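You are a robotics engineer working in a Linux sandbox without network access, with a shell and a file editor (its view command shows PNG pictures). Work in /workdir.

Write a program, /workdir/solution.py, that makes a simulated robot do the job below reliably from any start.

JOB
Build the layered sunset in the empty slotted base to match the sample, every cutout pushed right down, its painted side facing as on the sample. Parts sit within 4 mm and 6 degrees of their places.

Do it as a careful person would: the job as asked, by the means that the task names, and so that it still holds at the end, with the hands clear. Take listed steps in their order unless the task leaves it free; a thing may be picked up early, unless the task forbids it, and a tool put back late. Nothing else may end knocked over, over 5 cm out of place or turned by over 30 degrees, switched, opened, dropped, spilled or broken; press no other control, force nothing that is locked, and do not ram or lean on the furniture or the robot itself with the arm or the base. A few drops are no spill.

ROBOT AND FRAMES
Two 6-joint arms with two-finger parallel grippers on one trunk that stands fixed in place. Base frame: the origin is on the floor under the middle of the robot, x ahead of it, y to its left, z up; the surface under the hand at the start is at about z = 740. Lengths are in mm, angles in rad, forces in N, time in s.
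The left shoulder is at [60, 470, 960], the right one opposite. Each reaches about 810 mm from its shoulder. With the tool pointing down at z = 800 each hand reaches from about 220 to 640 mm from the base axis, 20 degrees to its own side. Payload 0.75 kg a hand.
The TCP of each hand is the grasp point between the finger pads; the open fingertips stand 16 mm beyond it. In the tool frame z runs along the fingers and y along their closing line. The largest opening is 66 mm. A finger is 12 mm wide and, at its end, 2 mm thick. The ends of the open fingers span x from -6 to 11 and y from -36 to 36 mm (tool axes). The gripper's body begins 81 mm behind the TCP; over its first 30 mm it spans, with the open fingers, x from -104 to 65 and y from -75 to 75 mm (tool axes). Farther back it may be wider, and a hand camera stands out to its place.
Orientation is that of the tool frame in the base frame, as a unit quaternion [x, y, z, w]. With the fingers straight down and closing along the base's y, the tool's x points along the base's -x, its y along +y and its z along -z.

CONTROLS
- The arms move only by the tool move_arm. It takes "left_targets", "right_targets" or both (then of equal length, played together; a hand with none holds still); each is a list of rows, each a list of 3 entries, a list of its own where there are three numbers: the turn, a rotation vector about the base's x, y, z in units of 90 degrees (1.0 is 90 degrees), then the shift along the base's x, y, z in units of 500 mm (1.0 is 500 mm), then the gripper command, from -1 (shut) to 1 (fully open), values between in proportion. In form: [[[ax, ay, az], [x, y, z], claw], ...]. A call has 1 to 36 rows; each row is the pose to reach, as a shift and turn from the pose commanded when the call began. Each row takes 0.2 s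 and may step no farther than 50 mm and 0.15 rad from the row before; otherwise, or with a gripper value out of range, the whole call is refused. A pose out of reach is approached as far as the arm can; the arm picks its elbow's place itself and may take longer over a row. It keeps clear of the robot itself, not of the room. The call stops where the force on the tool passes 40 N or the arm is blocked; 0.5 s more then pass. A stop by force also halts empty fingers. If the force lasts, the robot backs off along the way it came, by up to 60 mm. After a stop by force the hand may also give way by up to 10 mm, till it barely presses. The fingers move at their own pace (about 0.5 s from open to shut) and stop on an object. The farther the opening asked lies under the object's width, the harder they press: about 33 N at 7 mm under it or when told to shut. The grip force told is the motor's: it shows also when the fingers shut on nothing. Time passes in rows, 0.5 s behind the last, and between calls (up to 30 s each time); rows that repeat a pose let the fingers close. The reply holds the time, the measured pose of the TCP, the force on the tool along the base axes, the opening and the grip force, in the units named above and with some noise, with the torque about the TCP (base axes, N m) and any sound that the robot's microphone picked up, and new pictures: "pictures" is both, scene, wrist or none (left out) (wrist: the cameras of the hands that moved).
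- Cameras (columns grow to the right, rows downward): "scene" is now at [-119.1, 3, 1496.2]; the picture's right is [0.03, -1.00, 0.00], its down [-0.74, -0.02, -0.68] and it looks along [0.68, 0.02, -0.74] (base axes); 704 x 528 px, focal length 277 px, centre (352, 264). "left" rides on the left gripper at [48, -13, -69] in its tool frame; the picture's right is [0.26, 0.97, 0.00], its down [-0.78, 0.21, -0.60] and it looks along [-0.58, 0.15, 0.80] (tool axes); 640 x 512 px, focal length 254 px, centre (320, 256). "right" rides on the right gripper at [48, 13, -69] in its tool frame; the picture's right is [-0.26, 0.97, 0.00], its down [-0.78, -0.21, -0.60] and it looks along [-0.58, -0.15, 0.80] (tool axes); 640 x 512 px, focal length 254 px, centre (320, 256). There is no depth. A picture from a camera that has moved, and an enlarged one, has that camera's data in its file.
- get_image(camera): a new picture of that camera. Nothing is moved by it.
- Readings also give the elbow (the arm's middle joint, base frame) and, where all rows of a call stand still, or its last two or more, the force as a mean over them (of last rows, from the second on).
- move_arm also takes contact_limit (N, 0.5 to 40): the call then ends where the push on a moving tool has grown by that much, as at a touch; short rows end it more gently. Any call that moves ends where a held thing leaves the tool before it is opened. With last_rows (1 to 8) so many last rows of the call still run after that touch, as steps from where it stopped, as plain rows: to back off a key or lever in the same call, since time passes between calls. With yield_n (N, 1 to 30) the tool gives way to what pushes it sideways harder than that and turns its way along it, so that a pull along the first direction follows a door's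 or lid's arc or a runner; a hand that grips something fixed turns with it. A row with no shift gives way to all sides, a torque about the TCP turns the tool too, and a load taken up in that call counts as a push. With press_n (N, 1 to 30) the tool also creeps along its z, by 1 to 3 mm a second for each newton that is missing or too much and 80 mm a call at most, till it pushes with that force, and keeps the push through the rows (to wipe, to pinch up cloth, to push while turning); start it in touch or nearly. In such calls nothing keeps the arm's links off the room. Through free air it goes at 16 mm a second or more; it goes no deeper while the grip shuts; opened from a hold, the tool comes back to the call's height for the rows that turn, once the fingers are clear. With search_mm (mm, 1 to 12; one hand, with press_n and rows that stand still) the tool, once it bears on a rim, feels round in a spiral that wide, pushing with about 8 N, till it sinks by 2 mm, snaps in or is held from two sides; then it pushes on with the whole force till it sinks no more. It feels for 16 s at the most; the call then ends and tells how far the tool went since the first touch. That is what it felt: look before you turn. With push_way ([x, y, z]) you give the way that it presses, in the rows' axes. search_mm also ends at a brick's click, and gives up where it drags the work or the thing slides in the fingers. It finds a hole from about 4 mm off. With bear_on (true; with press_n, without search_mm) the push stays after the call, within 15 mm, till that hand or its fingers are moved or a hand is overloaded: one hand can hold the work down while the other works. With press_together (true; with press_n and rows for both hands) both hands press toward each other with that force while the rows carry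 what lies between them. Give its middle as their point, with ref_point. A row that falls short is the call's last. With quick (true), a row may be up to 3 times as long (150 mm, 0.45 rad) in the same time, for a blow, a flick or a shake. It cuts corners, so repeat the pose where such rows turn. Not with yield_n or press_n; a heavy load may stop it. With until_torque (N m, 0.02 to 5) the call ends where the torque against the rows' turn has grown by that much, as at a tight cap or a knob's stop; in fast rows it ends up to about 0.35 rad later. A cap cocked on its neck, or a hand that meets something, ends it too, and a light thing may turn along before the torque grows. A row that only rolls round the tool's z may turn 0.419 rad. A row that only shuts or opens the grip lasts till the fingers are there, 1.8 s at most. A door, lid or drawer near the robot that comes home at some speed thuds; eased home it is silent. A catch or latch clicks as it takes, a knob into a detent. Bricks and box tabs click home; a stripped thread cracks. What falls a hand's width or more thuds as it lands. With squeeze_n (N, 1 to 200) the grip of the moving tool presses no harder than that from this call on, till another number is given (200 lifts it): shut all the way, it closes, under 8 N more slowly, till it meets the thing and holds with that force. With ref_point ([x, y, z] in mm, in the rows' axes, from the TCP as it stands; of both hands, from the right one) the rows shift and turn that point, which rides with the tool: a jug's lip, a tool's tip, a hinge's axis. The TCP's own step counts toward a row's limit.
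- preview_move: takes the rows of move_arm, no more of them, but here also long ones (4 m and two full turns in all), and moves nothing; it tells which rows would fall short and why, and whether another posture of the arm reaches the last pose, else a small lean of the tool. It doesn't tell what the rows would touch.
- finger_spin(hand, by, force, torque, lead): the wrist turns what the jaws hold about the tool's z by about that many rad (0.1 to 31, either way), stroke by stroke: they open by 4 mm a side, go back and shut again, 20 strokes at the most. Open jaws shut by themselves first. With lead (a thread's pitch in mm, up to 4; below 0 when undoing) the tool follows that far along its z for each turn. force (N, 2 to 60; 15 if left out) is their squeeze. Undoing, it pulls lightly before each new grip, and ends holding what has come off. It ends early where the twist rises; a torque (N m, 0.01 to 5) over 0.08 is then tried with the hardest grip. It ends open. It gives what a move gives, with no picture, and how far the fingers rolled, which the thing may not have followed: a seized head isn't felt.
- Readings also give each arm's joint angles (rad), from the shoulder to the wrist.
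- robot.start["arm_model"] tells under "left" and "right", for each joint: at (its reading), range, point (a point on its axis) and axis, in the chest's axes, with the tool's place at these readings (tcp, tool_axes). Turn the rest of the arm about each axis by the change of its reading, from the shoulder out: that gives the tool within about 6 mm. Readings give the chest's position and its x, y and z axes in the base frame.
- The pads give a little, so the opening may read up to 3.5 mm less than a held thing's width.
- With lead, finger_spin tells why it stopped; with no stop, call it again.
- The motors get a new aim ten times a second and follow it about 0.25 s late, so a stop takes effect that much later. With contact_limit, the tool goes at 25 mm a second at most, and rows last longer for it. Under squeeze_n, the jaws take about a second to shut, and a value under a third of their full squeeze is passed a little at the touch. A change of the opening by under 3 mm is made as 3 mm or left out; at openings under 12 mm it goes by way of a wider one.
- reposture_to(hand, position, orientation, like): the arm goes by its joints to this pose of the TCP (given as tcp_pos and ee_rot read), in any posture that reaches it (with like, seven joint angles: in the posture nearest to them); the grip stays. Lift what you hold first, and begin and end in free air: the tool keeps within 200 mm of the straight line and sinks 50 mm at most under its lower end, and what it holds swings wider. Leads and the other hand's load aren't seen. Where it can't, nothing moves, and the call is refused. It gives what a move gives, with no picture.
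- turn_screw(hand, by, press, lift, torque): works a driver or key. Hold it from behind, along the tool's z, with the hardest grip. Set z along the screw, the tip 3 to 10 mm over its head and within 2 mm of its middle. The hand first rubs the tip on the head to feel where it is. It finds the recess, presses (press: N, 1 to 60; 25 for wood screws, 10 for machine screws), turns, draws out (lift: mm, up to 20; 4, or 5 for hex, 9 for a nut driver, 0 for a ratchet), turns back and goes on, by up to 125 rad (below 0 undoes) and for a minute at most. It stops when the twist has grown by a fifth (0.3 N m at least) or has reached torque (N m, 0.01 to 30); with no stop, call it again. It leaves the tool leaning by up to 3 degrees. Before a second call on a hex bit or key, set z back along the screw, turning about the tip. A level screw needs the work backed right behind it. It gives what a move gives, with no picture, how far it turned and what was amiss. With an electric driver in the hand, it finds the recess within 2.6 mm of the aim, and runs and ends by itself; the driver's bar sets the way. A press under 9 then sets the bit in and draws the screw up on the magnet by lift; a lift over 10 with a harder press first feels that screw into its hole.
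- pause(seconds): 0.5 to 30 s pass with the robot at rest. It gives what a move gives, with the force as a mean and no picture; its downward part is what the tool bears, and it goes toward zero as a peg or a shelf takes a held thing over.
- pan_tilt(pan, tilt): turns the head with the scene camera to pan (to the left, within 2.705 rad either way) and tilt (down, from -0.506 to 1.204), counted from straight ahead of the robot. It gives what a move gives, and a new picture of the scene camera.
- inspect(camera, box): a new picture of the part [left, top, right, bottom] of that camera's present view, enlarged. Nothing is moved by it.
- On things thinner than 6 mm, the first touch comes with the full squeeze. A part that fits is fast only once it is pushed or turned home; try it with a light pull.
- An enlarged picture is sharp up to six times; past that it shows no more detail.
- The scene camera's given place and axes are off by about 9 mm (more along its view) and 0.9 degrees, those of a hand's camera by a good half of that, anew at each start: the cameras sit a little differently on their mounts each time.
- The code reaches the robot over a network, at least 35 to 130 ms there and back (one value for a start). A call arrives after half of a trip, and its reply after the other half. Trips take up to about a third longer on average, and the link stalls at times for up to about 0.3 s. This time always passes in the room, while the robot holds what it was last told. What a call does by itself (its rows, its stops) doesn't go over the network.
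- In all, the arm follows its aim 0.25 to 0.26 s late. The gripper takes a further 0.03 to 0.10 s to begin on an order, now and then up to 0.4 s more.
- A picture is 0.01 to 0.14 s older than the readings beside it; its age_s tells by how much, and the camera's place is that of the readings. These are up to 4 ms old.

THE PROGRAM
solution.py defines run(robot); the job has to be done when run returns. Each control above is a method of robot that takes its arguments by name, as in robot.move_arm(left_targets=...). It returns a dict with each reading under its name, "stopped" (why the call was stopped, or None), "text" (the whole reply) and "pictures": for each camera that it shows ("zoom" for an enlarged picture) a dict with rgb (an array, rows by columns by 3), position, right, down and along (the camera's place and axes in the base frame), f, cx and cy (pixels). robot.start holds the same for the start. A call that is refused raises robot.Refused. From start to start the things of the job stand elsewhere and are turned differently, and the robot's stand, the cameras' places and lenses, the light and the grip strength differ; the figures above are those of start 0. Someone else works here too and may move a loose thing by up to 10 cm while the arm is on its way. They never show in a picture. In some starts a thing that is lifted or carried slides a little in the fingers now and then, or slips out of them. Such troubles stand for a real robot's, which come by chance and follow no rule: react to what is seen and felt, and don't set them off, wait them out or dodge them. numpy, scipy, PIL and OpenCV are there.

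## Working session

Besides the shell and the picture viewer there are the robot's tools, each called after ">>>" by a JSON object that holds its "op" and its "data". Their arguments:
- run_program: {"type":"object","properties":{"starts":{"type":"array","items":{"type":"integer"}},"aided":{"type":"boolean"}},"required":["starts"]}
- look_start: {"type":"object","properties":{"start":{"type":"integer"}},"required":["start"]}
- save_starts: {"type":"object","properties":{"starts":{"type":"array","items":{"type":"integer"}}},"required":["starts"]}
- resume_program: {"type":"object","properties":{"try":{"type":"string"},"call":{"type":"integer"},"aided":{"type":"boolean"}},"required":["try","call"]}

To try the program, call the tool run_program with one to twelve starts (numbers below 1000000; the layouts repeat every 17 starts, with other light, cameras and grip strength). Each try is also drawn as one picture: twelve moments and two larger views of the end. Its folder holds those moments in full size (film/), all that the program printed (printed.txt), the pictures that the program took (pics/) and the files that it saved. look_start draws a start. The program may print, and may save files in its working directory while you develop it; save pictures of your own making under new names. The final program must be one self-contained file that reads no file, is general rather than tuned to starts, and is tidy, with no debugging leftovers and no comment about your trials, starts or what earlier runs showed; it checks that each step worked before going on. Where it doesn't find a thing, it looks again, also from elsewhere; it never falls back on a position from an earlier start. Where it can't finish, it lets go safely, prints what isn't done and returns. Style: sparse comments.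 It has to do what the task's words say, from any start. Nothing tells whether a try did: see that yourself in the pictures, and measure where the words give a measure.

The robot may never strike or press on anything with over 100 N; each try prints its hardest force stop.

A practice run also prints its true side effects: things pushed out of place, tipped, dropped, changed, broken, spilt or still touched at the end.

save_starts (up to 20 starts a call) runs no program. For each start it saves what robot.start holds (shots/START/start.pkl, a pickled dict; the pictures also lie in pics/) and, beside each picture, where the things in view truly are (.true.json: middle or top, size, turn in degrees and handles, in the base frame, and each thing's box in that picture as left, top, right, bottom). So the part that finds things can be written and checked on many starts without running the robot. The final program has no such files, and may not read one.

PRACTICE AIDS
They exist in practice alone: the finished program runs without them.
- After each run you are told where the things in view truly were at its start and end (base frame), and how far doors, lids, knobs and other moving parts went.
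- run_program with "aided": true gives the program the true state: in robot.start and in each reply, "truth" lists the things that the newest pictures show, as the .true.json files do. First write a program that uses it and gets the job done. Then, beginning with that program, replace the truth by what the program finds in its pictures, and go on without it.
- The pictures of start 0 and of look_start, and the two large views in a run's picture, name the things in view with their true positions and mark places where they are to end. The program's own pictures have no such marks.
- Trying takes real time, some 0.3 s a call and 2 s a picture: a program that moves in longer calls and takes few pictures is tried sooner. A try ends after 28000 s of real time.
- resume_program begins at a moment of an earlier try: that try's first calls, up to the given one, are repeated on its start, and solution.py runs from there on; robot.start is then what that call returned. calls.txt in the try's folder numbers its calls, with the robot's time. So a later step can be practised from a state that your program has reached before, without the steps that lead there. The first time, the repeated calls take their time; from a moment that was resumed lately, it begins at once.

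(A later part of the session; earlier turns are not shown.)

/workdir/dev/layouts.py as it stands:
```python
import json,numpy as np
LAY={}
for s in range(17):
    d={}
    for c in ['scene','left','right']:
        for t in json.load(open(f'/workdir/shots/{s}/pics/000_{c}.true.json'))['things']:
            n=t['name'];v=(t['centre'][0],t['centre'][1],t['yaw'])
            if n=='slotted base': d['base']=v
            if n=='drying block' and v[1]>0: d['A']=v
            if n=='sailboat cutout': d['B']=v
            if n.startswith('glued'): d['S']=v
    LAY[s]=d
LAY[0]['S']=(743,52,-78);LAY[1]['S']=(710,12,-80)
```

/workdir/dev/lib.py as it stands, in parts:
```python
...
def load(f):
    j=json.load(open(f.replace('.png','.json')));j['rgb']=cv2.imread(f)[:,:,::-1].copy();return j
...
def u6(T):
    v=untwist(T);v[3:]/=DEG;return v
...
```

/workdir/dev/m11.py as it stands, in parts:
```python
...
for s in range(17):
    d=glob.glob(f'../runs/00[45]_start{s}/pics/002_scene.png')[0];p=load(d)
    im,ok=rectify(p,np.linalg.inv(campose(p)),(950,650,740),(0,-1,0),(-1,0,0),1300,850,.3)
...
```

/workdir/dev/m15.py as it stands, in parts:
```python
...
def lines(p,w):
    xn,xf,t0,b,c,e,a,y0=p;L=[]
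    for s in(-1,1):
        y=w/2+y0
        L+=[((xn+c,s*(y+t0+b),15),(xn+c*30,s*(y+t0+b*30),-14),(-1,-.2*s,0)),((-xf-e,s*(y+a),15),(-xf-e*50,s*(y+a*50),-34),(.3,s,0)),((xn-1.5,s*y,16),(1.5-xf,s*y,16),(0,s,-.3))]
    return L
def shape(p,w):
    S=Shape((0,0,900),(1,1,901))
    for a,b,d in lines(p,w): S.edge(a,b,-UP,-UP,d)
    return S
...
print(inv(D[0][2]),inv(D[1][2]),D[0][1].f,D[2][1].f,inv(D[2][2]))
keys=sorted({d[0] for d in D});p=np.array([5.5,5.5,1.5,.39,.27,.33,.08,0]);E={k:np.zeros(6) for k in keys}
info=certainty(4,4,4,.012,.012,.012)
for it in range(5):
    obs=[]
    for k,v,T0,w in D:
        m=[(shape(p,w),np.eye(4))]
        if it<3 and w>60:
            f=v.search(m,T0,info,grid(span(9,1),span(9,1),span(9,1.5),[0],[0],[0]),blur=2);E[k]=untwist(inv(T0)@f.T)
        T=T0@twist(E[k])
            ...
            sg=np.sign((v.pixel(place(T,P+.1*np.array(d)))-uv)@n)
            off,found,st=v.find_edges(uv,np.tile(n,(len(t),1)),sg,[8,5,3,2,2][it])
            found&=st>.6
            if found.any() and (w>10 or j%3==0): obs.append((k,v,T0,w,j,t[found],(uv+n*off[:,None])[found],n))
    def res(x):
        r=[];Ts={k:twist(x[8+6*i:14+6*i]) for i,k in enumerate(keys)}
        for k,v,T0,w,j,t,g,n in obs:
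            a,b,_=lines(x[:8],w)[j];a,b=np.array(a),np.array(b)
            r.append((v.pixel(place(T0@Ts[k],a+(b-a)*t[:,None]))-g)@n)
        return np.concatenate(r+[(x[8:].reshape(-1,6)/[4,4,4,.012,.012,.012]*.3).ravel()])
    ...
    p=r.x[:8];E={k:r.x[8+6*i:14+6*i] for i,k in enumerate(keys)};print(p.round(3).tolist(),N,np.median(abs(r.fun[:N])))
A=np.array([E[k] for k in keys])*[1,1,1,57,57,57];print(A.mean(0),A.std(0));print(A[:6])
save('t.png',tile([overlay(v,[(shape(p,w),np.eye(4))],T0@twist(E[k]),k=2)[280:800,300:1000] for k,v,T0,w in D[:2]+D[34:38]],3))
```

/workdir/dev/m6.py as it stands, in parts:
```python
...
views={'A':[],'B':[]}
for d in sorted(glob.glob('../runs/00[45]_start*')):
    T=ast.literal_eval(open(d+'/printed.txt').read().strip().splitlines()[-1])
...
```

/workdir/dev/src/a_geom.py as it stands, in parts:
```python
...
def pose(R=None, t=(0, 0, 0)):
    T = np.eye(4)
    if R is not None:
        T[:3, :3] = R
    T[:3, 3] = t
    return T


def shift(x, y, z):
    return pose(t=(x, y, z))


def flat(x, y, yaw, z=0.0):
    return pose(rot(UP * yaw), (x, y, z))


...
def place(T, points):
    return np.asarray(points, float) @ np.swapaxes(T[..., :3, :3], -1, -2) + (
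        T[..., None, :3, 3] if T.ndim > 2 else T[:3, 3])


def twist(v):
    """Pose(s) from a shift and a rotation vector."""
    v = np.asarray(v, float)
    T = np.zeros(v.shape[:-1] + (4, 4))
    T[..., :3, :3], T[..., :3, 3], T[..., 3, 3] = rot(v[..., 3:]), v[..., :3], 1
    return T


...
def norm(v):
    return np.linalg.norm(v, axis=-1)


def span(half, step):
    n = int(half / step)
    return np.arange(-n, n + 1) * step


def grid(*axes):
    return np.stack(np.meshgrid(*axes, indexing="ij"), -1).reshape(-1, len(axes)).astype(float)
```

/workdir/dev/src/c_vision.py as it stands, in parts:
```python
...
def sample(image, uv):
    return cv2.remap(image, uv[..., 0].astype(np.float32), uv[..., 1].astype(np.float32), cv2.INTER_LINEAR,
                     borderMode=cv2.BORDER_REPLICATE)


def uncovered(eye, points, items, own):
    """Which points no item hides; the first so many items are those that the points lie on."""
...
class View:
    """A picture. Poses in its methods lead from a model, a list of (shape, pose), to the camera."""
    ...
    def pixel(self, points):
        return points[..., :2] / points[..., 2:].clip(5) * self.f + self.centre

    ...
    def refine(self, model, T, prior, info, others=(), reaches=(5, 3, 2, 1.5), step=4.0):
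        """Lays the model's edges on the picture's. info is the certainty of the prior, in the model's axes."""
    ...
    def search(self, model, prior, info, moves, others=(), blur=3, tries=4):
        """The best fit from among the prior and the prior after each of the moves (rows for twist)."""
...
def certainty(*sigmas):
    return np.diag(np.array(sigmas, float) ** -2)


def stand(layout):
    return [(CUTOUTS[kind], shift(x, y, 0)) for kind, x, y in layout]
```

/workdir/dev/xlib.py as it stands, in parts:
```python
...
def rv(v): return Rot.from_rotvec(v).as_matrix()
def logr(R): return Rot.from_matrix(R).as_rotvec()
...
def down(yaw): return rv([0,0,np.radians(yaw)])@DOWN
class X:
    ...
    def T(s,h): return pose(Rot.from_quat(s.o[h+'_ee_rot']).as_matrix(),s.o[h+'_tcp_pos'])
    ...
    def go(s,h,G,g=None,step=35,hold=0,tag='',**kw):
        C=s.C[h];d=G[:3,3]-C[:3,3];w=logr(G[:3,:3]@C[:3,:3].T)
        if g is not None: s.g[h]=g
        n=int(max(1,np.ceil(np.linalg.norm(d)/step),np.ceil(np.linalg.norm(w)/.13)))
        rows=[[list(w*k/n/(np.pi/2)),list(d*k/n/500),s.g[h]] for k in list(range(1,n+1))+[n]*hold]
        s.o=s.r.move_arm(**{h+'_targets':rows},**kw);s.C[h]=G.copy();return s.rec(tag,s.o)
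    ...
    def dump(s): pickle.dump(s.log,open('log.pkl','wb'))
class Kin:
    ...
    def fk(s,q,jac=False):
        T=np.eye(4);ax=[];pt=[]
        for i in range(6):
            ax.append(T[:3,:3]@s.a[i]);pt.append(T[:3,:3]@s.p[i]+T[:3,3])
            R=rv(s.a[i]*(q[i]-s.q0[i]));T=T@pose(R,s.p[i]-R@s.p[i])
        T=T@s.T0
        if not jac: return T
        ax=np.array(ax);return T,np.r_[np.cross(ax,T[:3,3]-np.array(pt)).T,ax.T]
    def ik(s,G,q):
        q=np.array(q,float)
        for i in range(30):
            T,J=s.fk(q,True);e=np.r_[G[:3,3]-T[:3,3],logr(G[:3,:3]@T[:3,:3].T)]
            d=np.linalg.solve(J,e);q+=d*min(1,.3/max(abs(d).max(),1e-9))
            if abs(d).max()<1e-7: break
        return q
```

View /workdir/pics/t.png

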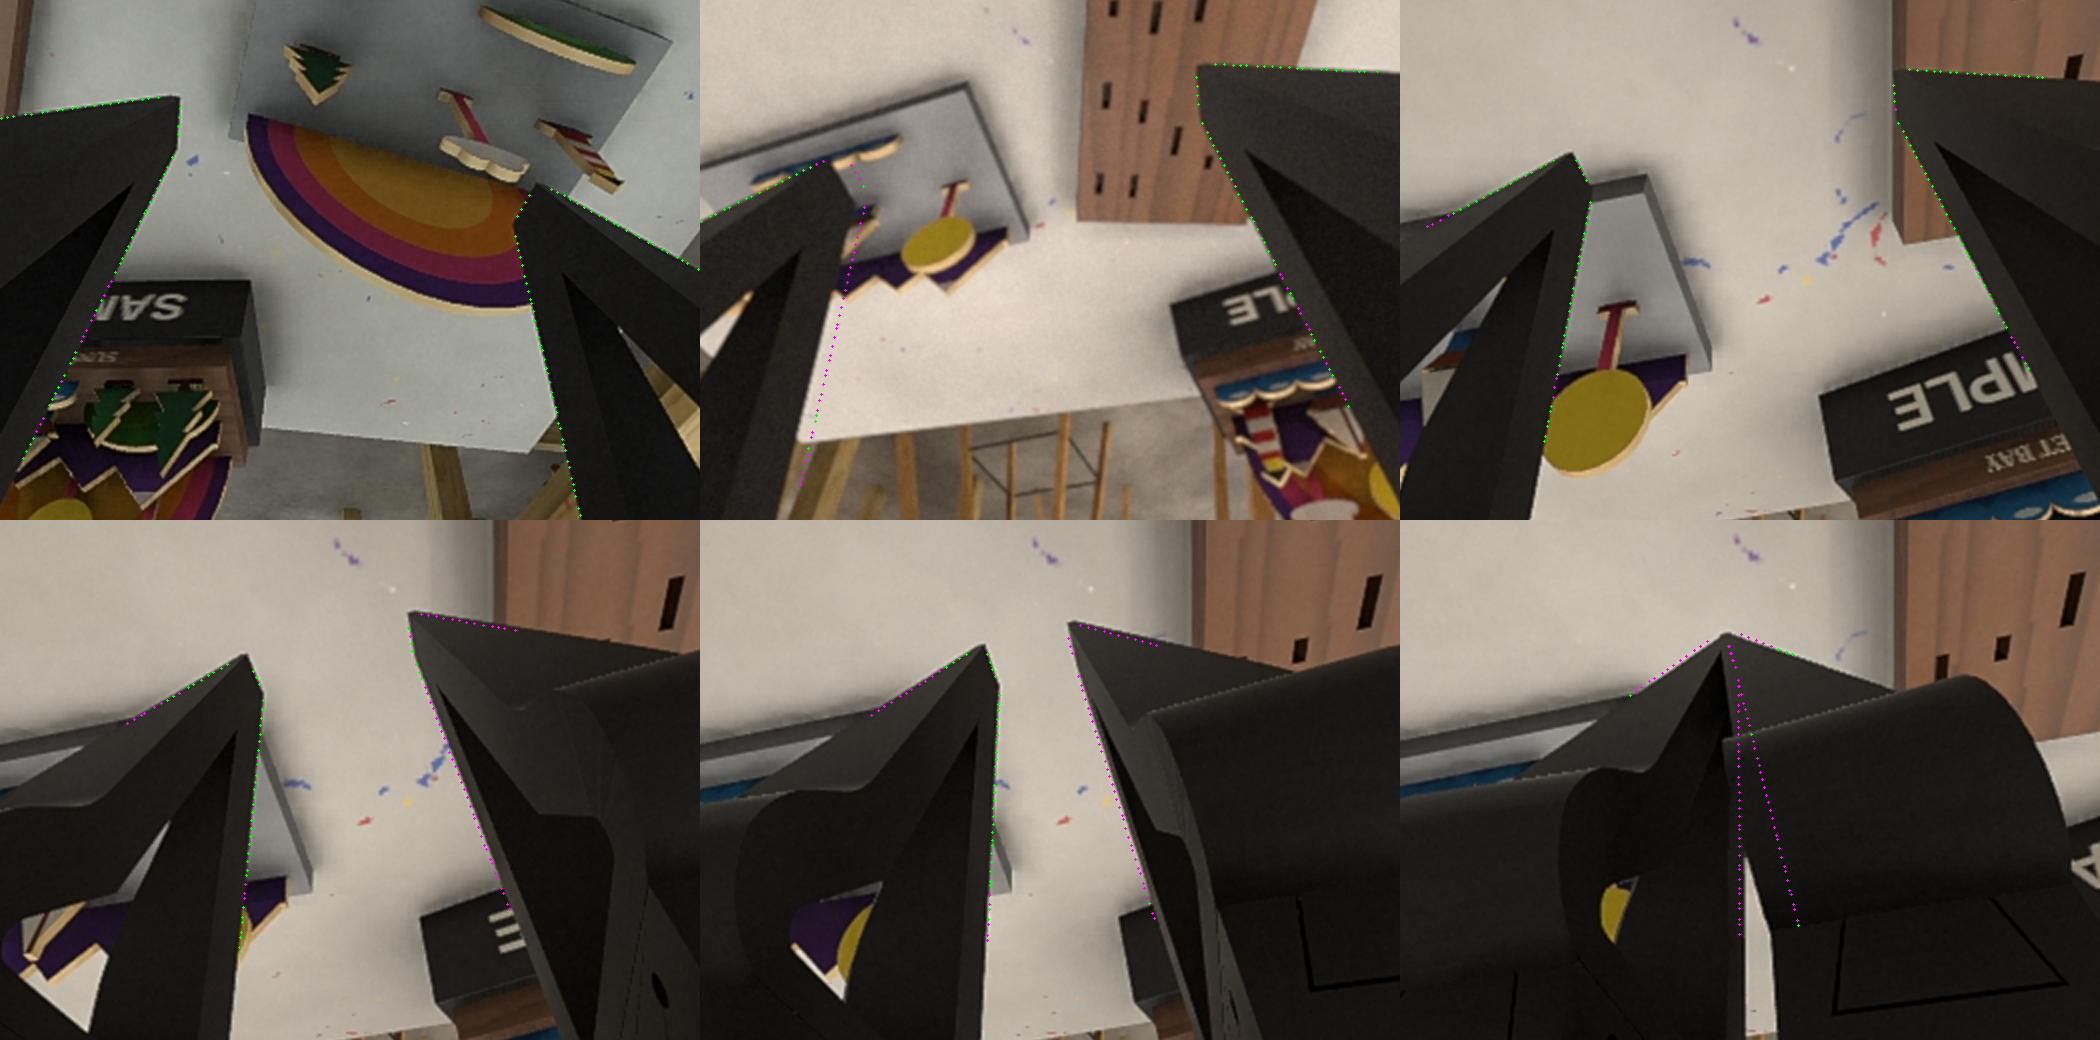

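```bash
cd /workdir/dev; python3 - <<'EOF'
s=open('m15.py').read()
s=s.replace("xn,xf,t0,b,c,e,a,y0=p;","xn,xf,t0,b,c,e,a,y0,k=p;").replace("y=w/2+y0","y=k*w/2+y0").replace(".08,0]);E",".08,0,1]);E").replace("5.5,5.5,1.5,.39,.27,.33,.08","9.3,.5,1.9,.38,.22,.35,.095")
a=s.index("    def res(x):");b=s.index("A=np.array([E")
s=s[:a]+'''    def one(p,e,o):
        k,v,T0,w,j,t,g,n=o;a,b,_=lines(p,w)[j];a,b=np.array(a),np.array(b)
        return (v.pixel(place(T0@twist(e),a+(b-a)*t[:,None]))-g)@n
    n=9+6*len(keys)
    for g in range(6):
        H=np.zeros((n,n));G=np.zeros(n);R=[]
        for o in obs:
            i=keys.index(o[0]);x=np.r_[p,E[o[0]]];r=one(x[:9],x[9:],o);J=np.array([(one((x+d)[:9],(x+d)[9:],o)-r)/1e-5 for d in np.eye(15)*1e-5]).T
            w=1/(1+(r/[3,2,1,.5,.4,.4][it])**2)*4;ix=np.r_[:9,9+6*i:15+6*i];H[np.ix_(ix,ix)]+=J.T@(J*w[:,None]);G[ix]+=J.T@(w*r);R.append(r)
        for i,k in enumerate(keys):
            ix=np.r_[9+6*i:15+6*i];H[np.ix_(ix,ix)]+=info;G[ix]+=info@E[k]
        d=-np.linalg.solve(H,G);p=p+d[:9]
        for i,k in enumerate(keys): E[k]=E[k]+d[9+6*i:15+6*i]
    R=np.concatenate(R);print(p.round(3).tolist(),len(R),np.median(abs(R)))
'''+s[b:]
s=s.replace("range(5):\n    obs","range(6):\n    obs").replace("[8,5,3,2,2]","[8,6,4,3,2,2]").replace("if it<3 and","if it<4 and").replace("span(9,1),span(9,1),span(9,1.5)","span(12,1),span(12,1),span(12,1.5)")
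s=s.replace("and (w>10 or j%3==0)","and (w>10 or j%3==0) and (w>20 or j%3<2)")
open('m15.py','w').write(s)
EOF
python3 m15.py | tail -14
```

```text
 [  0.     0.     0.     1.  ]]
[7.613, 3.136, 0.722, 0.448, 0.198, 0.363, 0.099, 0.086, 1.061] 2646 0.20127163326529754
[7.752, 2.971, 0.568, 0.447, 0.199, 0.362, 0.099, 0.09, 1.066] 2627 0.18385102207972887
[8.89, 1.484, 0.858, 0.44, 0.202, 0.359, 0.098, 0.175, 1.029] 2606 0.14118708411215192
[9.616, 0.588, 0.838, 0.435, 0.203, 0.361, 0.099, 0.201, 1.009] 2578 0.12265292985638465
[9.545, 0.407, 1.608, 0.439, 0.202, 0.362, 0.1, 0.207, 1.004] 2574 0.11031061918288829
[9.521, 0.382, 1.821, 0.441, 0.201, 0.362, 0.1, 0.204, 1.003] 2561 0.10111101002650759
[-0.    0.55 -0.31  0.03  0.    0.17] [5.61 2.86 5.68 0.43 0.27 0.72]
[[ -1.6    2.57  -1.42   0.4    0.    -0.06]
 [  8.01   1.56  -9.74   0.12   0.2    1.08]
 [ -0.39  -4.24   1.01   0.14  -0.19   0.22]
 [ -1.17   3.77  -2.78  -0.1   -0.05   0.33]
 [ -0.48  -1.08  -3.31   0.35  -0.16   0.4 ]
 [ 12.12  -0.83 -13.39  -0.43   0.34  -0.04]]
```

```bash
cd /workdir/dev; cat >> m15.py <<'EOF'
out=[]
for k,v,T0,w in D:
    T=T0@twist(E[k]);m=[(shape(p,w),np.eye(4))];f=v.refine(m,T,T0,info,reaches=(1.5,))
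    out.append('%s w%d %.2f %s'%(k,w,f.share,(u6(T0@inv(T))).round(1).tolist()))
print('\n'.join(out))
EOF
python3 m15.py | tail -46
```

```text
(0, 'left') w66 0.91 [-2.5, -2.8, -0.2, -0.1, 0.3, 0.3]
(0, 'right') w66 0.92 [-0.5, 0.5, 12.7, -0.2, 0.8, -0.8]
(1, 'left') w66 0.99 [3.8, 1.4, -0.4, 0.1, 0.3, -0.1]
(1, 'right') w66 0.89 [-4.1, -1.7, 2.1, 0.0, 0.1, -0.3]
(2, 'left') w66 0.88 [0.4, -2.0, 2.5, 0.1, 0.5, -0.1]
(2, 'right') w66 0.93 [4.3, 0.7, 17.6, -0.4, -0.3, -0.2]
(3, 'left') w66 0.92 [2.2, -0.7, -4.2, 0.4, -0.8, 0.4]
(3, 'right') w66 0.87 [1.9, -7.9, 4.4, 0.1, -0.2, 0.2]
(4, 'left') w66 0.98 [-0.8, -1.7, 2.0, -0.2, -0.2, -0.2]
(4, 'right') w66 0.93 [-0.9, -10.1, 0.4, -0.2, 1.9, -1.5]
(5, 'left') w66 0.95 [-4.7, 4.9, -6.9, -0.2, 0.2, 0.5]
(5, 'right') w66 0.87 [-2.0, -7.3, -7.4, -0.3, -0.1, -0.7]
(6, 'left') w66 0.58 [-2.4, 1.8, -9.3, 0.3, 0.6, -0.3]
(6, 'right') w66 0.93 [-3.1, 2.7, -3.0, -0.5, -0.8, 0.1]
(7, 'left') w66 1.00 [-2.6, 1.9, 3.6, -0.3, 0.3, 0.3]
(7, 'right') w66 0.86 [7.1, 3.4, 1.9, 0.3, -0.0, -0.2]
(8, 'left') w66 0.83 [0.5, -0.5, -6.4, 0.1, 0.1, 0.2]
(8, 'right') w66 0.84 [-0.6, -3.8, 0.2, 0.2, -0.4, 0.2]
(9, 'left') w66 0.99 [1.3, -5.2, -2.5, -0.0, 0.0, 0.7]
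(9, 'right') w66 0.92 [-1.5, -5.9, 6.1, 0.2, 1.8, -1.0]
(10, 'left') w66 0.93 [-6.6, 3.7, 5.7, 0.5, 0.7, 0.2]
(10, 'right') w66 0.84 [8.2, 4.0, 2.9, 0.1, -0.4, 0.2]
(11, 'left') w66 0.87 [-0.3, -3.2, -6.5, 0.3, 0.1, -0.3]
(11, 'right') w66 0.76 [-0.9, 0.2, 9.2, 0.1, -0.2, -0.3]
(12, 'left') w66 0.88 [-0.1, 0.4, 4.6, -0.1, -1.4, 0.3]
(12, 'right') w66 0.85 [-6.8, -6.4, -11.4, 0.1, 0.9, -1.2]
(13, 'left') w66 0.90 [-1.2, -0.2, 3.6, -0.1, -0.5, 0.2]
(13, 'right') w66 0.60 [3.2, 11.1, 3.6, 0.3, 0.1, -0.4]
(14, 'left') w66 0.71 [-5.4, -2.9, -7.2, 0.0, 1.3, -0.5]
(14, 'right') w66 0.90 [-1.5, 6.2, -9.2, 0.1, 0.8, 0.2]
(15, 'left') w66 0.95 [3.8, 3.3, -6.4, -0.4, 0.1, 0.1]
(15, 'right') w66 0.89 [-1.7, 0.6, 9.0, -0.6, -0.6, 0.1]
(16, 'left') w66 0.88 [-2.1, -0.9, -1.5, 0.0, -0.3, -0.1]
(16, 'right') w66 0.91 [-1.9, 5.2, -4.3, -0.4, -0.0, 0.0]
(14, 'right') w66 0.89 [-1.5, 6.2, -9.2, 0.1, 0.8, 0.2]
(14, 'right') w33 0.92 [-1.5, 6.2, -9.2, 0.1, 0.8, 0.2]
(14, 'right') w16 0.94 [-1.5, 6.2, -9.2, 0.1, 0.8, 0.2]
(14, 'right') w0 0.04 [-1.5, 6.3, -9.2, 0.1, 0.8, 0.2]
(6, 'left') w66 0.80 [-2.4, 1.8, -9.3, 0.3, 0.6, -0.3]
(6, 'left') w33 0.93 [-2.4, 1.8, -9.3, 0.3, 0.6, -0.3]
(6, 'left') w16 0.98 [-2.4, 1.8, -9.3, 0.3, 0.6, -0.3]
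(6, 'left') w0 0.26 [-2.4, 1.8, -9.3, 0.3, 0.6, -0.3]
(14, 'left') w66 0.91 [-5.4, -2.9, -7.2, 0.0, 1.3, -0.5]
(14, 'left') w33 1.00 [-5.4, -2.9, -7.2, 0.0, 1.3, -0.5]
(14, 'left') w16 1.00 [-5.4, -2.9, -7.2, 0.0, 1.3, -0.5]
(14, 'left') w0 0.46 [-5.4, -2.9, -7.2, 0.0, 1.3, -0.5]
```

```bash
cd /workdir/dev; python3 - <<'EOF'
from lib import *
np.set_printoptions(precision=5)
L=pickle.load(open('../runs/013_start14/log.pkl','rb'))
def tool(o,h): return pose(Rotation.from_quat(o[h+'_ee_rot']).as_matrix(),o[h+'_tcp_pos'])
M0=None
for t,o,c in L:
    if t in('full','finger'):
        p=o['pictures']['right'];M=inv(tool(o,'right'))@View(p).camera
        if M0 is None: M0=M;print({k:v for k,v in o.items() if k not in('pictures','truth') and not k.startswith('left')});print({k:v for k,v in p.items() if k!='rgb'})
        print(u6(inv(M0)@M).round(3))
print([ (k,v) for k,v in L[2][1].items() if k not in('pictures','truth')])
EOF
head -c 1500 ../runs/013_start14/calls.txt
```

```text
{'stopped': None, 'clock': 5.2, 'right_tcp_pos': [449.2, -279.5, 913.4], 'right_ee_rot': [0.03, 0.932, -0.006, 0.362], 'right_force': [0.5, 0.9, 1.3], 'right_mean force': [0.79, 0.51, 1.78], 'right_ft_torque': [0.05, 0.0, -0.02], 'right_gripper_width': 66.0, 'right_grip_force': 0.0, 'right_joint angles': [0.66, 0.106, 0.0, 2.155, -1.065, 0.525, 1.58], 'right_elbow': [131.9, -414.1, 1252.1], "right joints allow a turn about the tool's z of": [1.396, -4.538], 'chest position': [-0.0, -0.0, 960.0], 'chest axes': [[1.0, 0.0, 0.0], [0.0, 1.0, 0.0], [0.0, 0.0, 1.0]], 'head pan, tilt': [0.166, 0.768]}
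{'position': array([ 367.1, -261.1,  932.6]), 'right': array([0.2474, 0.9517, 0.1817]), 'down': array([ 0.1578, -0.2247,  0.9616]), 'along': array([ 0.956 , -0.2093, -0.2057]), 'f': 254.0, 'cx': 320.0, 'cy': 256.0, 'age_s': 0.031}
[0. 0. 0. 0. 0. 0.]
[-0.254 -0.022  0.026  0.    -0.029 -0.1  ]
[-0.232  0.04  -0.124 -0.001  0.033 -0.064]
[-0.423  0.142 -0.019 -0.019 -0.034 -0.075]
[-0.314 -0.298  0.022 -0.11   0.02  -0.038]
[-0.512 -0.131 -0.074 -0.122  0.036 -0.091]
[-0.445  0.369  0.098 -0.003  0.012  0.006]
[-0.273 -0.57   0.236 -0.057 -0.002 -0.039]
[-0.276 -0.752  0.066  0.029 -0.01  -0.023]
[-0.263 -0.913  0.105 -0.033 -0.003  0.004]
[-0.311 -0.605  0.301 -0.122 -0.007 -0.046]
[('stopped', None), ('5.69 times; it has an f, cx and cy of its own', '')]
1 2.6 s move_arm
2 5.2 s move_arm
3 5.2 s inspect
4 6.6 s move_arm
5 6.8 s inspect
6 8.8 s move_arm
7 8.9 s inspect
8 10.5 s move_arm
9 10.5 s inspect
10 12.1 s move_arm
11 12.2 s inspect
12 14.2 s move_arm
13 14.2 s inspect
14 16.0 s move_arm
15 16.1 s inspect
16 18.3 s move_arm
17 20.0 s move_arm
18 21.4 s move_arm
19 21.5 s inspect
20 23.1 s move_arm
21 23.1 s inspect
22 24.7 s move_arm
23 24.8 s inspect
24 26.4 s move_arm
25 26.4 s inspect
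```

```bash
cd /workdir/dev; cat > m16.py <<'EOF'
from lib import *
import collections
C=collections.defaultdict(list);W=[]
for d in sorted(glob.glob('../runs/00[45]_start*')):
    s=int(d.split('start')[1])%17;v=View(load(d+'/pics/002_scene.png'));cam=inv(v.camera)
    g=grid(np.arange(300,700,10),np.arange(-450,451,10),[740]);px=sample(v.rgb,v.pixel(place(cam,g))[None])[0]
    white=np.median(px[px.sum(1)>np.percentile(px.sum(1),60)],0);W.append(white);out=[]
    for n,model,z in(('base',[(BASE,np.eye(4))],764),('A',[(BLOCKS[0],np.eye(4))]+stand(RACKS[0]),760),('B',[(BLOCKS[1],np.eye(4))]+stand(RACKS[1]),760),('S',[(PLINTH,np.eye(4)),(BASE,shift(0,0,24))]+[(c,shift(0,0,24)@M) for c,M in stand(DESIGN)],810)):
        if n not in LAY[s]: continue
        x,y,a=LAY[s][n];P=cam@flat(x,y,a*DEG,z)
        f=v.search(model,P,certainty(20,20,10,.02,.02,.04),grid(span(40,3),span(40,3),[0],[0],[0],span(3*DEG,3*DEG)),blur=2)
        out.append('%s %.2f %s'%(n,f.share,u6(inv(P)@f.T).round(0).astype(int).tolist()))
        for sh,M in model:
            pts=place(M,[c[:3] for c in sh.colours]);ok=uncovered(inv(f.T)[:3,3],pts,model,len(model))
            px=sample(v.rgb,v.pixel(place(f.T,pts))[None])[0]
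            for c,p,o in zip(sh.colours,px,ok):
                if o: C[c[3]+('S' if n=='S' else '')].append(np.log((p+8)/(white+8)))
        if n=='S': C['front']+=list(np.log((sample(v.rgb,v.pixel(place(f.T,grid([-125,125],[-80],[-20,-50])))[None])[0]+8)/(white+8)))
    print(d[-12:],' | '.join(out))
for k,a in sorted(C.items()):
    a=np.array(a);f=np.c_[a.mean(1),a[:,0]-a[:,1],a[:,2]-a[:,1]];print(k,len(a),np.median(f,0),(np.percentile(f,84,0)-np.percentile(f,16,0))/2)
print(np.min(W,0),np.max(W,0))
EOF
python3 m16.py
```

```text
s/004_start0 base 1.00 [-5, -17, -1, 0, 0, -1] | A 0.82 [14, 0, -3, 0, 0, -1] | B 0.81 [16, -15, -3, 0, 0, -1] | S 0.70 [20, -4, -7, 0, 0, 0]
s/004_start1 base 1.00 [-11, 9, 4, 0, 0, 0] | A 0.87 [-12, 7, 3, 0, 0, 1] | B 0.82 [-15, 10, 1, 0, 0, 0] | S 0.88 [-10, 14, 3, 0, 0, 0]
/004_start10 base 1.00 [-5, -19, -1, -1, 0, 0] | A 0.86 [15, -20, 4, -1, -1, 1] | B 0.85 [18, -10, 10, -1, -1, 1]
/004_start11 base 0.99 [-8, 9, 18, -1, 0, 0] | A 0.86 [7, -9, 20, 1, 0, 0] | B 0.84 [12, -4, 16, 1, 0, -1] | S 0.89 [6, -11, 22, 0, 0, 0]
s/004_start2 base 1.00 [-6, 20, 0, 0, 0, 1] | A 0.83 [-18, -8, 2, 0, 0, 1] | B 0.83 [-17, 18, -2, 0, 0, 1]
s/004_start3 base 0.90 [-6, 21, 8, 1, 0, 0] | A 0.88 [13, 16, 1, 1, -1, 1] | B 0.86 [18, 16, 12, 0, -1, 1] | S 0.83 [15, 11, 11, 0, -1, 1]
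s/004_start4 base 0.96 [-3, -20, -9, 0, -1, 2] | A 0.87 [-19, -12, -7, 0, 0, 1] | B 0.79 [-19, 15, -9, 0, 0, 1] | S 0.82 [-28, 3, -10, 0, 0, 2]
s/004_start5 base 1.00 [-2, -2, 3, 0, 0, 0] | A 0.83 [-4, 2, 6, 0, 0, -1] | B 0.81 [-2, 1, -1, 0, 0, 0]
s/004_start6 base 0.96 [-6, -4, -3, 0, 0, 0] | A 0.85 [5, -3, -3, 0, 0, -1] | B 0.84 [4, -8, -4, 0, 0, 0]
s/004_start7 base 0.99 [4, 4, 10, 1, 0, 1] | A 0.86 [5, -4, 7, 0, -1, 1] | B 0.88 [5, -3, 18, 0, -1, 0] | S 0.85 [4, 3, 11, 0, -1, 0]
s/004_start8 base 0.91 [-2, 0, 11, -1, 0, 0] | A 0.81 [0, -1, 11, 1, 0, 0] | B 0.85 [5, -1, 10, 0, 0, 0] | S 0.75 [1, 2, 11, 0, 0, 0]
s/004_start9 base 1.00 [3, 0, -7, 1, 0, 0] | A 0.84 [-1, 3, -2, 0, 1, 0] | B 0.84 [0, 3, -11, 0, 1, 0]
05_start1000 base 1.00 [10, 17, -11, 0, 0, 0] | A 0.85 [15, -6, -16, 0, 0, 0] | B 0.82 [17, -11, -9, 0, 0, 1]
/005_start12 base 0.98 [12, -8, 2, 0, 0, 0] | A 0.78 [-10, -10, 5, 0, 0, -1] | B 0.78 [-1, -14, -2, 0, 0, 0] | S 0.73 [-2, -12, 2, 0, 0, -1]
/005_start13 base 0.87 [5, -10, 0, 0, 0, 0] | A 0.86 [-12, -1, 0, 0, 0, 0] | B 0.79 [-9, 3, 1, 0, 0, 0] | S 0.83 [-13, 1, 0, 0, 0, 0]
/005_start14 base 1.00 [8, -15, 16, 0, 1, 1] | A 0.90 [-14, -15, 18, 0, 0, 1] | B 0.85 [-15, -1, 17, 0, 0, 1]
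/005_start15 base 0.98 [9, -9, -12, -1, 0, -1] | A 0.86 [13, 8, -21, 0, 0, -1] | B 0.78 [11, -1, -19, 0, 0, 0] | S 0.81 [16, 3, -21, 0, 0, 0]
/005_start16 base 0.99 [0, 0, 0, 0, 0, 0] | A 0.86 [0, 0, 1, 0, 0, 0] | B 0.84 [1, -1, -1, 0, 0, 0]
/005_start17 base 1.00 [-3, 11, 11, 0, 0, 0] | A 0.82 [-13, -1, 17, 0, 1, 0] | B 0.80 [-9, 2, 5, 0, 0, 0] | S 0.66 [-10, 13, 11, 0, 1, 0]
/005_start18 base 0.99 [9, 0, 1, 0, 0, 0] | A 0.86 [9, 0, 0, 0, 0, 0] | B 0.85 [9, 1, 4, 0, 0, 0] | S 0.83 [9, -2, 2, 0, 0, 0]
/005_start34 base 1.00 [12, 13, 4, 0, 0, 0] | A 0.84 [-12, 17, 3, 1, 0, 0] | B 0.82 [-9, 16, -1, 0, 0, 0] | S 0.83 [-4, 18, 5, 0, 0, 0]
5_start54321 base 0.99 [-4, -7, 2, 0, 0, 0] | A 0.90 [7, -2, 3, 0, 0, 0] | B 0.85 [7, -5, 1, 0, 0, 0]
blackS 62 [-1.2   0.12 -0.05] [0.19 0.07 0.05]
blue 176 [-1.58 -0.4   0.31] [0.19 0.24 0.09]
blueS 104 [-1.45 -0.36  0.28] [0.22 0.25 0.09]
front 52 [-1.77  0.03  0.01] [0.09 0.02 0.03]
green 220 [-1.65 -0.5  -0.59] [0.27 0.14 0.17]
greenS 109 [-1.75 -0.43 -0.53] [0.17 0.18 0.28]
grey 1335 [-0.48 -0.02  0.04] [0.2  0.01 0.01]
orange 143 [-1.16  0.57 -1.07] [0.13 0.02 0.07]
orangeS 52 [-1.34  0.58 -1.02] [0.23 0.14 0.44]
purple 424 [-1.59  0.39  0.66] [0.2  0.11 0.09]
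purpleS 189 [-1.66  0.47  0.51] [0.38 0.14 0.34]
red 242 [-1.14  1.01  0.43] [0.2  0.13 0.27]
redS 96 [-1.16  1.05  0.3 ] [0.35 0.21 0.33]
wood 990 [-0.66  0.23 -0.16] [0.07 0.02 0.03]
woodS 234 [-0.99  0.2  -0.17] [0.23 0.06 0.1 ]
yellow 203 [-0.91  0.15 -1.1 ] [0.12 0.1  0.18]
yellowS 100 [-0.94  0.19 -1.3 ] [0.34 0.12 0.13]
[155.94 150.49 140.22] [194.05 184.75 172.63]
```

```bash
cd /workdir/dev; cat > e7.py <<'EOF'
def run(robot):
    x=X(robot);rng=np.random.default_rng(1);out=[]
    tr=robot.start['truth'];b=[t for t in tr if t['name']=='slotted base'][0]['centre']
    for h,sg in(('left',1),('right',-1)):
        x.go('right' if h=='left' else 'left',pose(down(0),[250,-470*sg,1100]))
        k=Kin(robot.start,h);sh=np.array([60,470*sg,960.])
        c=np.array([t for t in tr if t['name']==('sky panel' if sg>0 else 'sailboat cutout')][0]['centre'],float)
        for i in range(12):
            P=np.r_[c[:2]+rng.uniform(-50,50,2)-[30,0],rng.uniform(950,1000)] if i<6 else np.r_[np.array(b[:2])+rng.uniform(-30,30,2)+[-50,40*sg],rng.uniform(880,940)]
            az=np.arctan2(P[1]-sh[1],P[0]-sh[0]);R=down(np.degrees(az)+rng.uniform(-80,80))@rv([0,-np.radians(rng.uniform(0,20)),0])
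            while np.linalg.norm(P-200*R[:,2]-sh)>585: P[:2]-=5*np.array([np.cos(az),np.sin(az)])
            if i in(0,6): x.go(h,pose(x.C[h][:3,:3],np.r_[x.C[h][:2,3],1000]))
            x.go(h,pose(R,P),g=1 if i%2==0 else -.3,hold=2,pictures='wrist',tag=h+('R' if i<6 else 'B'))
        P=np.array([330,40*sg,860.]);G=pose(down(-60*sg)@rv([0,-.25,0]),P)
        o=x.go(h,G);q0=k.ik(G,np.array(o[h+'_joint angles'])[k.j])
        H=np.array([4.5,16,5,4,5,7])*1e-3
        for amp in(.03,.015,.008,.004):
            for i in range(10):
                s=rng.choice([-1,1],6) if i<4 else np.array([1,1,1,1,-1,1])
                q=q0+rng.normal(0,.002,6)
                rows=[q-s*(amp+H)]*3+[q+s*H]*2
                C=x.C[h];Ts=[k.fk(r) for r in rows]
                x.o=robot.move_arm(**{h+'_targets':[[list(logr(T[:3,:3]@C[:3,:3].T)/(np.pi/2)),list((T[:3,3]-C[:3,3])/500),-.3] for T in Ts]},quick=False) if amp<.02 else None
                if x.o is None:
                    x.go(h,Ts[0],hold=2);x.go(h,Ts[-1],hold=1)
                x.C[h]=Ts[-1]
                out.append((h,amp,s,q,k.ik(x.T(h),q),np.array(x.o[h+'_joint angles'])[k.j]))
    x.dump();pickle.dump((out,robot.start),open('j.pkl','wb'))
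EOF
cat xlib.py e7.py > ../solution.py
```

```text
(no output)
```

>>> {"op": "run_program", "data": {"starts": [7,16], "aided": true}}

```text
start 7: the program ran to its end; ended at 230 s after 132 calls; force stops 0; side effects: none; picture: runs/014_start7/film.png
truly, at the start (base frame, mm): slotted base middle [398.0, 38.0, 752.0], turned -126.0 degrees; sky panel middle [380.0, 405.0, 828.0], turned -78.0 degrees; lighthouse cutout middle [306.0, 486.0, 793.0], turned -78.0 degrees; cloud cutout middle [324.0, 403.0, 804.0], turned -78.0 degrees; tall pine cutout middle [345.0, 310.0, 791.0], turned -78.0 degrees; hill cutout middle [261.0, 436.0, 773.0], turned -78.0 degrees; short pine cutout middle [290.0, 304.0, 779.0], turned -78.0 degrees; mountain cutout middle [399.0, -259.0, 788.0], turned -64.0 degrees; sun cutout middle [310.0, -202.0, 804.0], turned -64.0 degrees; sailboat cutout middle [350.0, -283.0, 788.0], turned -64.0 degrees; cloud cutout middle [389.0, -364.0, 804.0], turned -64.0 degrees; wave cutout middle [300.0, -307.0, 763.0], turned -64.0 degrees; drying block middle [327.0, 394.0, 750.0], turned -78.0 degrees; drying block middle [350.0, -283.0, 750.0], turned -64.0 degrees; glued sunset sample middle [687.0, 39.0, 862.0], turned -83.0 degrees
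truly, at the end (base frame, mm): slotted base middle [398.0, 38.0, 752.0], turned -126.0 degrees; sky panel middle [380.0, 405.0, 828.0], turned -78.0 degrees; lighthouse cutout middle [306.0, 486.0, 793.0], turned -78.0 degrees; cloud cutout middle [324.0, 403.0, 804.0], turned -78.0 degrees; tall pine cutout middle [345.0, 310.0, 791.0], turned -78.0 degrees; hill cutout middle [261.0, 436.0, 773.0], turned -78.0 degrees; short pine cutout middle [290.0, 304.0, 779.0], turned -78.0 degrees; mountain cutout middle [399.0, -259.0, 788.0], turned -64.0 degrees; sun cutout middle [310.0, -202.0, 804.0], turned -64.0 degrees; sailboat cutout middle [350.0, -283.0, 788.0], turned -64.0 degrees; cloud cutout middle [389.0, -364.0, 804.0], turned -64.0 degrees; wave cutout middle [300.0, -307.0, 763.0], turned -64.0 degrees; drying block middle [350.0, -283.0, 750.0], turned -64.0 degrees; drying block middle [327.0, 394.0, 750.0], turned -78.0 degrees; glued sunset sample middle [687.0, 39.0, 862.0], turned -83.0 degrees

start 16: the program ran to its end; ended at 225 s after 132 calls; force stops 0; side effects: none; picture: runs/014_start16/film.png
truly, at the start (base frame, mm): slotted base middle [352.0, -26.0, 752.0], turned -154.0 degrees; sky panel middle [460.0, 293.0, 828.0], turned -90.0 degrees; lighthouse cutout middle [405.0, 388.0, 793.0], turned -90.0 degrees; cloud cutout middle [405.0, 303.0, 804.0], turned -90.0 degrees; tall pine cutout middle [406.0, 208.0, 791.0], turned -90.0 degrees; hill cutout middle [350.0, 348.0, 773.0], turned -90.0 degrees; short pine cutout middle [351.0, 213.0, 779.0], turned -90.0 degrees; mountain cutout middle [383.0, -305.0, 788.0], turned -66.0 degrees; sun cutout middle [297.0, -245.0, 804.0], turned -66.0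 degrees; sailboat cutout middle [333.0, -327.0, 788.0], turned -66.0 degrees; cloud cutout middle [369.0, -410.0, 804.0], turned -66.0 degrees; wave cutout middle [283.0, -349.0, 763.0], turned -66.0 degrees; drying block middle [405.0, 293.0, 750.0], turned -90.0 degrees; drying block middle [333.0, -327.0, 750.0], turned -66.0 degrees
truly, at the end (base frame, mm): slotted base middle [352.0, -26.0, 752.0], turned -154.0 degrees; sky panel middle [460.0, 293.0, 828.0], turned -90.0 degrees; lighthouse cutout middle [405.0, 388.0, 793.0], turned -90.0 degrees; cloud cutout middle [405.0, 303.0, 804.0], turned -90.0 degrees; tall pine cutout middle [406.0, 208.0, 791.0], turned -90.0 degrees; hill cutout middle [350.0, 348.0, 773.0], turned -90.0 degrees; short pine cutout middle [351.0, 213.0, 779.0], turned -90.0 degrees; mountain cutout middle [383.0, -305.0, 788.0], turned -66.0 degrees; sun cutout middle [297.0, -245.0, 804.0], turned -66.0 degrees; sailboat cutout middle [333.0, -327.0, 788.0], turned -66.0 degrees; cloud cutout middle [369.0, -410.0, 804.0], turned -66.0 degrees; wave cutout middle [283.0, -349.0, 763.0], turned -66.0 degrees; drying block middle [333.0, -327.0, 750.0], turned -66.0 degrees; drying block middle [405.0, 293.0, 750.0], turned -90.0 degrees; glued sunset sample middle [702.0, -44.0, 862.0], turned -73.0 degrees
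```

```bash
cd /workdir/dev; cat > m17.py <<'EOF'
import pickle,numpy as np
from xlib import Kin
np.set_printoptions(suppress=True,linewidth=200,precision=1)
for st in(7,16):
    out,start=pickle.load(open(f'../runs/014_start{st}/j.pkl','rb'))
    for h in('left','right'):
        k=Kin(start,h)
        for amp in(.03,.015,.008,.004):
            R=[r for r in out if r[0]==h and r[1]==amp]
            e=np.array([(r[3]-r[4])*1e3 for r in R]);s=np.array([r[2] for r in R])
            tip=np.array([(k.fk(r[4])@[0,0,80,1]-k.fk(r[3])@[0,0,80,1])[:3] for r in R])
            mp=np.array([e[s[:,j]>0,j].mean() if (s[:,j]>0).any() else np.nan for j in range(6)]);mm=np.array([e[s[:,j]<0,j].mean() if (s[:,j]<0).any() else np.nan for j in range(6)])
            print(st,h[0],amp,'e+',mp,'e-',mm,'sd',e[4:].std(0),'tip sd',tip[4:].std(0).round(2))
EOF
python3 m17.py
```

```text
7 l 0.03 e+ [  1.4   1.6 -26.2 -10.9  11.8   5.2] e- [  2.4   8.5 -27.9 -10.8  18.8  12.7] sd [2.  2.7 4.3 4.3 3.8 6.9] tip sd [0.9 0.5 0.5]
7 l 0.015 e+ [  4.6   1.8 -23.2 -10.4   7.3   3.6] e- [  6.8   5.2 -25.5  -9.7  15.9  16.6] sd [2.8 1.7 2.8 3.2 3.1 3.6] tip sd [1.1 0.6 0.6]
7 l 0.008 e+ [  5.2  -1.1 -23.9 -11.7  15.1   5.6] e- [  1.8   5.2 -25.2 -11.6  18.9  13.4] sd [2.3 1.7 1.3 1.8 2.  3.5] tip sd [0.8 0.8 0.6]
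7 l 0.004 e+ [  5.2  -0.3 -21.  -12.6   8.2   7.4] e- [ 3.3  3.7  nan -9.4 15.2 13.8] sd [2.4 2.  2.2 3.7 2.  5.3] tip sd [1.  0.6 0.7]
7 r 0.03 e+ [  7.8   0.   -6.7 -36.7 -13.8  31.4] e- [ 10.7   6.1 -12.  -29.4  -8.5  31. ] sd [1.1 1.7 5.  2.8 4.3 2.6] tip sd [0.8 1.1 1.1]
7 r 0.015 e+ [  7.3   0.2  -8.2 -31.9 -15.6  28.3] e- [  5.6   nan  -9.8 -30.9  -6.5  32.1] sd [1.6 2.  4.4 2.7 3.8 3.3] tip sd [0.4 0.9 1.1]
7 r 0.008 e+ [  9.9   0.3 -10.7 -36.2 -13.5  34.2] e- [  nan   4.1 -12.  -30.4  -5.9  34.8] sd [1.8 1.9 4.9 2.9 4.6 3.5] tip sd [1.2 0.7 0.8]
7 r 0.004 e+ [ 10.4  -0.3  -9.5 -35.7 -13.1  33.5] e- [  8.6   8.8  -6.6 -29.4  -7.4  32.7] sd [1.2 1.7 3.  2.9 3.  2.4] tip sd [1.1 0.4 0.7]
16 l 0.03 e+ [  8.4  -5.   -5.6 -28.7 -17.2  25.3] e- [  5.8   1.7  -7.  -27.5  -5.2  27.3] sd [3.5 3.3 4.7 1.8 2.6 4. ] tip sd [1.2 1.4 1.2]
16 l 0.015 e+ [  7.2  -7.1  -1.6 -27.7  -9.7  23.2] e- [  8.8  -3.6 -14.2 -24.2  -4.6  25.9] sd [1.6 3.6 4.7 3.5 6.  3.7] tip sd [0.9 0.6 1.6]
16 l 0.008 e+ [  9.3  -4.5  -9.9 -28.   -4.7  24.7] e- [  8.5  -6.6 -10.6 -27.8  -1.   29.8] sd [1.4 3.7 5.9 2.8 5.1 1.1] tip sd [0.1 0.7 0.8]
16 l 0.004 e+ [ 10.1  -6.8  -6.6 -29.7 -10.2  25.6] e- [ 14.6   0.3   nan -28.   -4.6  33.2] sd [1.5 3.4 4.  0.7 4.  1.8] tip sd [0.7 0.7 0.9]
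16 r 0.03 e+ [  8.4   1.8 -15.2 -33.7  -6.8  27.8] e- [ 10.4   0.5 -10.2 -30.4  -3.2  26.6] sd [2.7 3.8 7.4 2.1 4.4 4. ] tip sd [1.6 0.7 0.6]
16 r 0.015 e+ [  6.7  -0.7 -23.5 -31.3  -9.8  25.9] e- [ 11.9   nan -16.2 -29.8   4.2  32.8] sd [2.8 3.1 5.5 2.  5.5 4.6] tip sd [1.  1.2 0.8]
16 r 0.008 e+ [ 10.1  -2.3 -20.1 -31.9  -9.6  27. ] e- [  nan   7.8 -16.3 -24.6   2.4  31. ] sd [2.5 3.4 2.8 1.5 2.7 2.8] tip sd [1.1 1.4 1.5]
16 r 0.004 e+ [  8.2  -3.7 -14.3 -32.7  -6.   26.2] e- [ 10.    2.5 -20.5 -28.7   1.5  30.5] sd [2.5 2.7 4.1 2.8 4.6 5.3] tip sd [1.  0.5 1.1]
```

```bash
cd /workdir/dev; cat > m17.py <<'EOF'
import pickle,numpy as np
from xlib import Kin
np.set_printoptions(suppress=True,linewidth=200,precision=1)
for st in(7,16):
    out,start=pickle.load(open(f'../runs/014_start{st}/j.pkl','rb'))
    for h in('left','right'):
        k=Kin(start,h);R=[r for r in out if r[0]==h]
        print('pose-ik minus joints',np.mean([(r[4]-r[5])*1e3 for r in R],0),np.std([(r[4]-r[5])*1e3 for r in R],0),R[0][5])
        if st==7 and h=='left':
            for r in R[:20]: print(r[1],r[2],(r[3]-r[5])*1e3,(r[3]-R[0][3])*1e3)
EOF
python3 m17.py
```

```text
pose-ik minus joints [ 0.5 -0.2  0.1 -0.7  0.1  1.5] [0.7 0.8 1.3 1.4 1.4 1.7] [ 1.   0.5  1.6  0.   0.8 -0.1]
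0.03 [ 1 -1  1 -1  1  1] [  4.6   8.6 -26.9 -11.4  17.6  11.6] [0. 0. 0. 0. 0. 0.]
0.03 [ 1  1  1 -1 -1 -1] [  2.    4.2 -31.8 -12.   19.   16.4] [ 1.4  0.6  1.1  1.4  1.3 -2.2]
0.03 [ 1  1 -1  1 -1  1] [ -0.8   3.2 -30.6  -7.9  13.9   1.5] [ 3.5  2.6 -3.7 -1.5  1.3 -0.2]
0.03 [-1 -1 -1 -1  1 -1] [  2.5   7.6 -26.8 -10.7   6.7  12.2] [ 2.9  4.   0.1  0.7 -1.   0.6]
0.03 [ 1  1  1  1 -1  1] [ -1.9   2.5 -24.3 -12.4  15.8   0.8] [-2.5  1.9 -0.3 -1.9  0.2 -2.8]
0.03 [ 1  1  1  1 -1  1] [  1.3   0.6 -23.   -7.1  19.9   0.4] [ 3.7  2.   0.9  3.4  0.3 -3.3]
0.03 [ 1  1  1  1 -1  1] [  3.6  -4.7 -17.6 -13.9  15.5   6.7] [-1.1  5.7 -0.6 -0.4 -0.2 -1.9]
0.03 [ 1  1  1  1 -1  1] [  3.3   2.9 -27.3 -17.9  18.1  14.1] [ 3.7  2.3 -0.4 -0.5  0.5 -3.6]
0.03 [ 1  1  1  1 -1  1] [  0.9   1.9 -25.4  -8.4  18.4   7.2] [ 3.3  5.3 -3.4 -4.   0.8  3.6]
0.03 [ 1  1  1  1 -1  1] [  2.6   0.3 -28.2 -12.2  25.2   9.4] [-0.  -0.3  0.8 -0.7 -1.5 -2.2]
0.015 [-1  1  1  1 -1  1] [  4.3   1.1 -21.   -7.4  15.2   7.9] [ 1.6  0.5 -1.  -1.  -0.5 -3.8]
0.015 [-1 -1  1 -1 -1 -1] [  6.5   4.8 -21.2  -8.   18.   12.7] [ 1.9  3.2 -1.2  0.5  0.4 -1. ]
0.015 [-1  1 -1 -1  1 -1] [ 11.5  -1.  -25.1 -13.3   4.8  24.4] [-0.1  0.4 -1.2  4.2 -2.8 -1.2]
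0.015 [ 1  1 -1  1  1  1] [  6.1   2.6 -25.9 -15.1   9.5   4.1] [1.5 1.  0.1 2.3 0.9 2.4]
0.015 [ 1  1  1  1 -1  1] [  0.    2.6 -22.6  -9.7  12.4   0.1] [ 2.4  1.  -0.7  0.8 -0.3 -1.6]
0.015 [ 1  1  1  1 -1  1] [  7.    0.5 -18.7 -15.7  11.8  10.4] [ 2.3 -1.1  1.3 -0.2 -2.8 -0.2]
0.015 [ 1  1  1  1 -1  1] [  5.2   3.8 -26.  -14.4  15.9   4.9] [ 4.6  3.2 -0.1 -0.9  5.3  0.2]
0.015 [ 1  1  1  1 -1  1] [  6.3   2.3 -27.2 -10.6  21.5   6.2] [-0.3  0.7 -0.2 -2.2 -0.1 -2.4]
0.015 [ 1  1  1  1 -1  1] [  7.1   2.7 -27.8 -14.4  20.9   9.3] [ 4.4  4.1 -5.8  1.  -3.7  0.7]
0.015 [ 1  1  1  1 -1  1] [  4.9  -2.1 -21.5  -8.9  16.2   5. ] [ 2.3  3.3 -2.5  4.6  3.6 -3.6]
pose-ik minus joints [ 0.4 -0.8  1.1 -0.  -0.1 -0. ] [0.7 0.7 0.8 1.5 1.2 1.3] [ 1.   0.5  1.6  0.   0.8 -0.1]
pose-ik minus joints [-0.1 -0.5  0.1 -0.1 -0.   0.7] [0.7 0.7 1.2 1.4 1.2 1.6] [ 1.   0.5  1.6  0.   0.8 -0.1]
pose-ik minus joints [-0.2 -0.1 -0.4  0.1  0.3 -0.6] [0.7 0.7 1.1 1.3 1.3 1.8] [ 1.   0.5  1.6  0.   0.8 -0.1]
```

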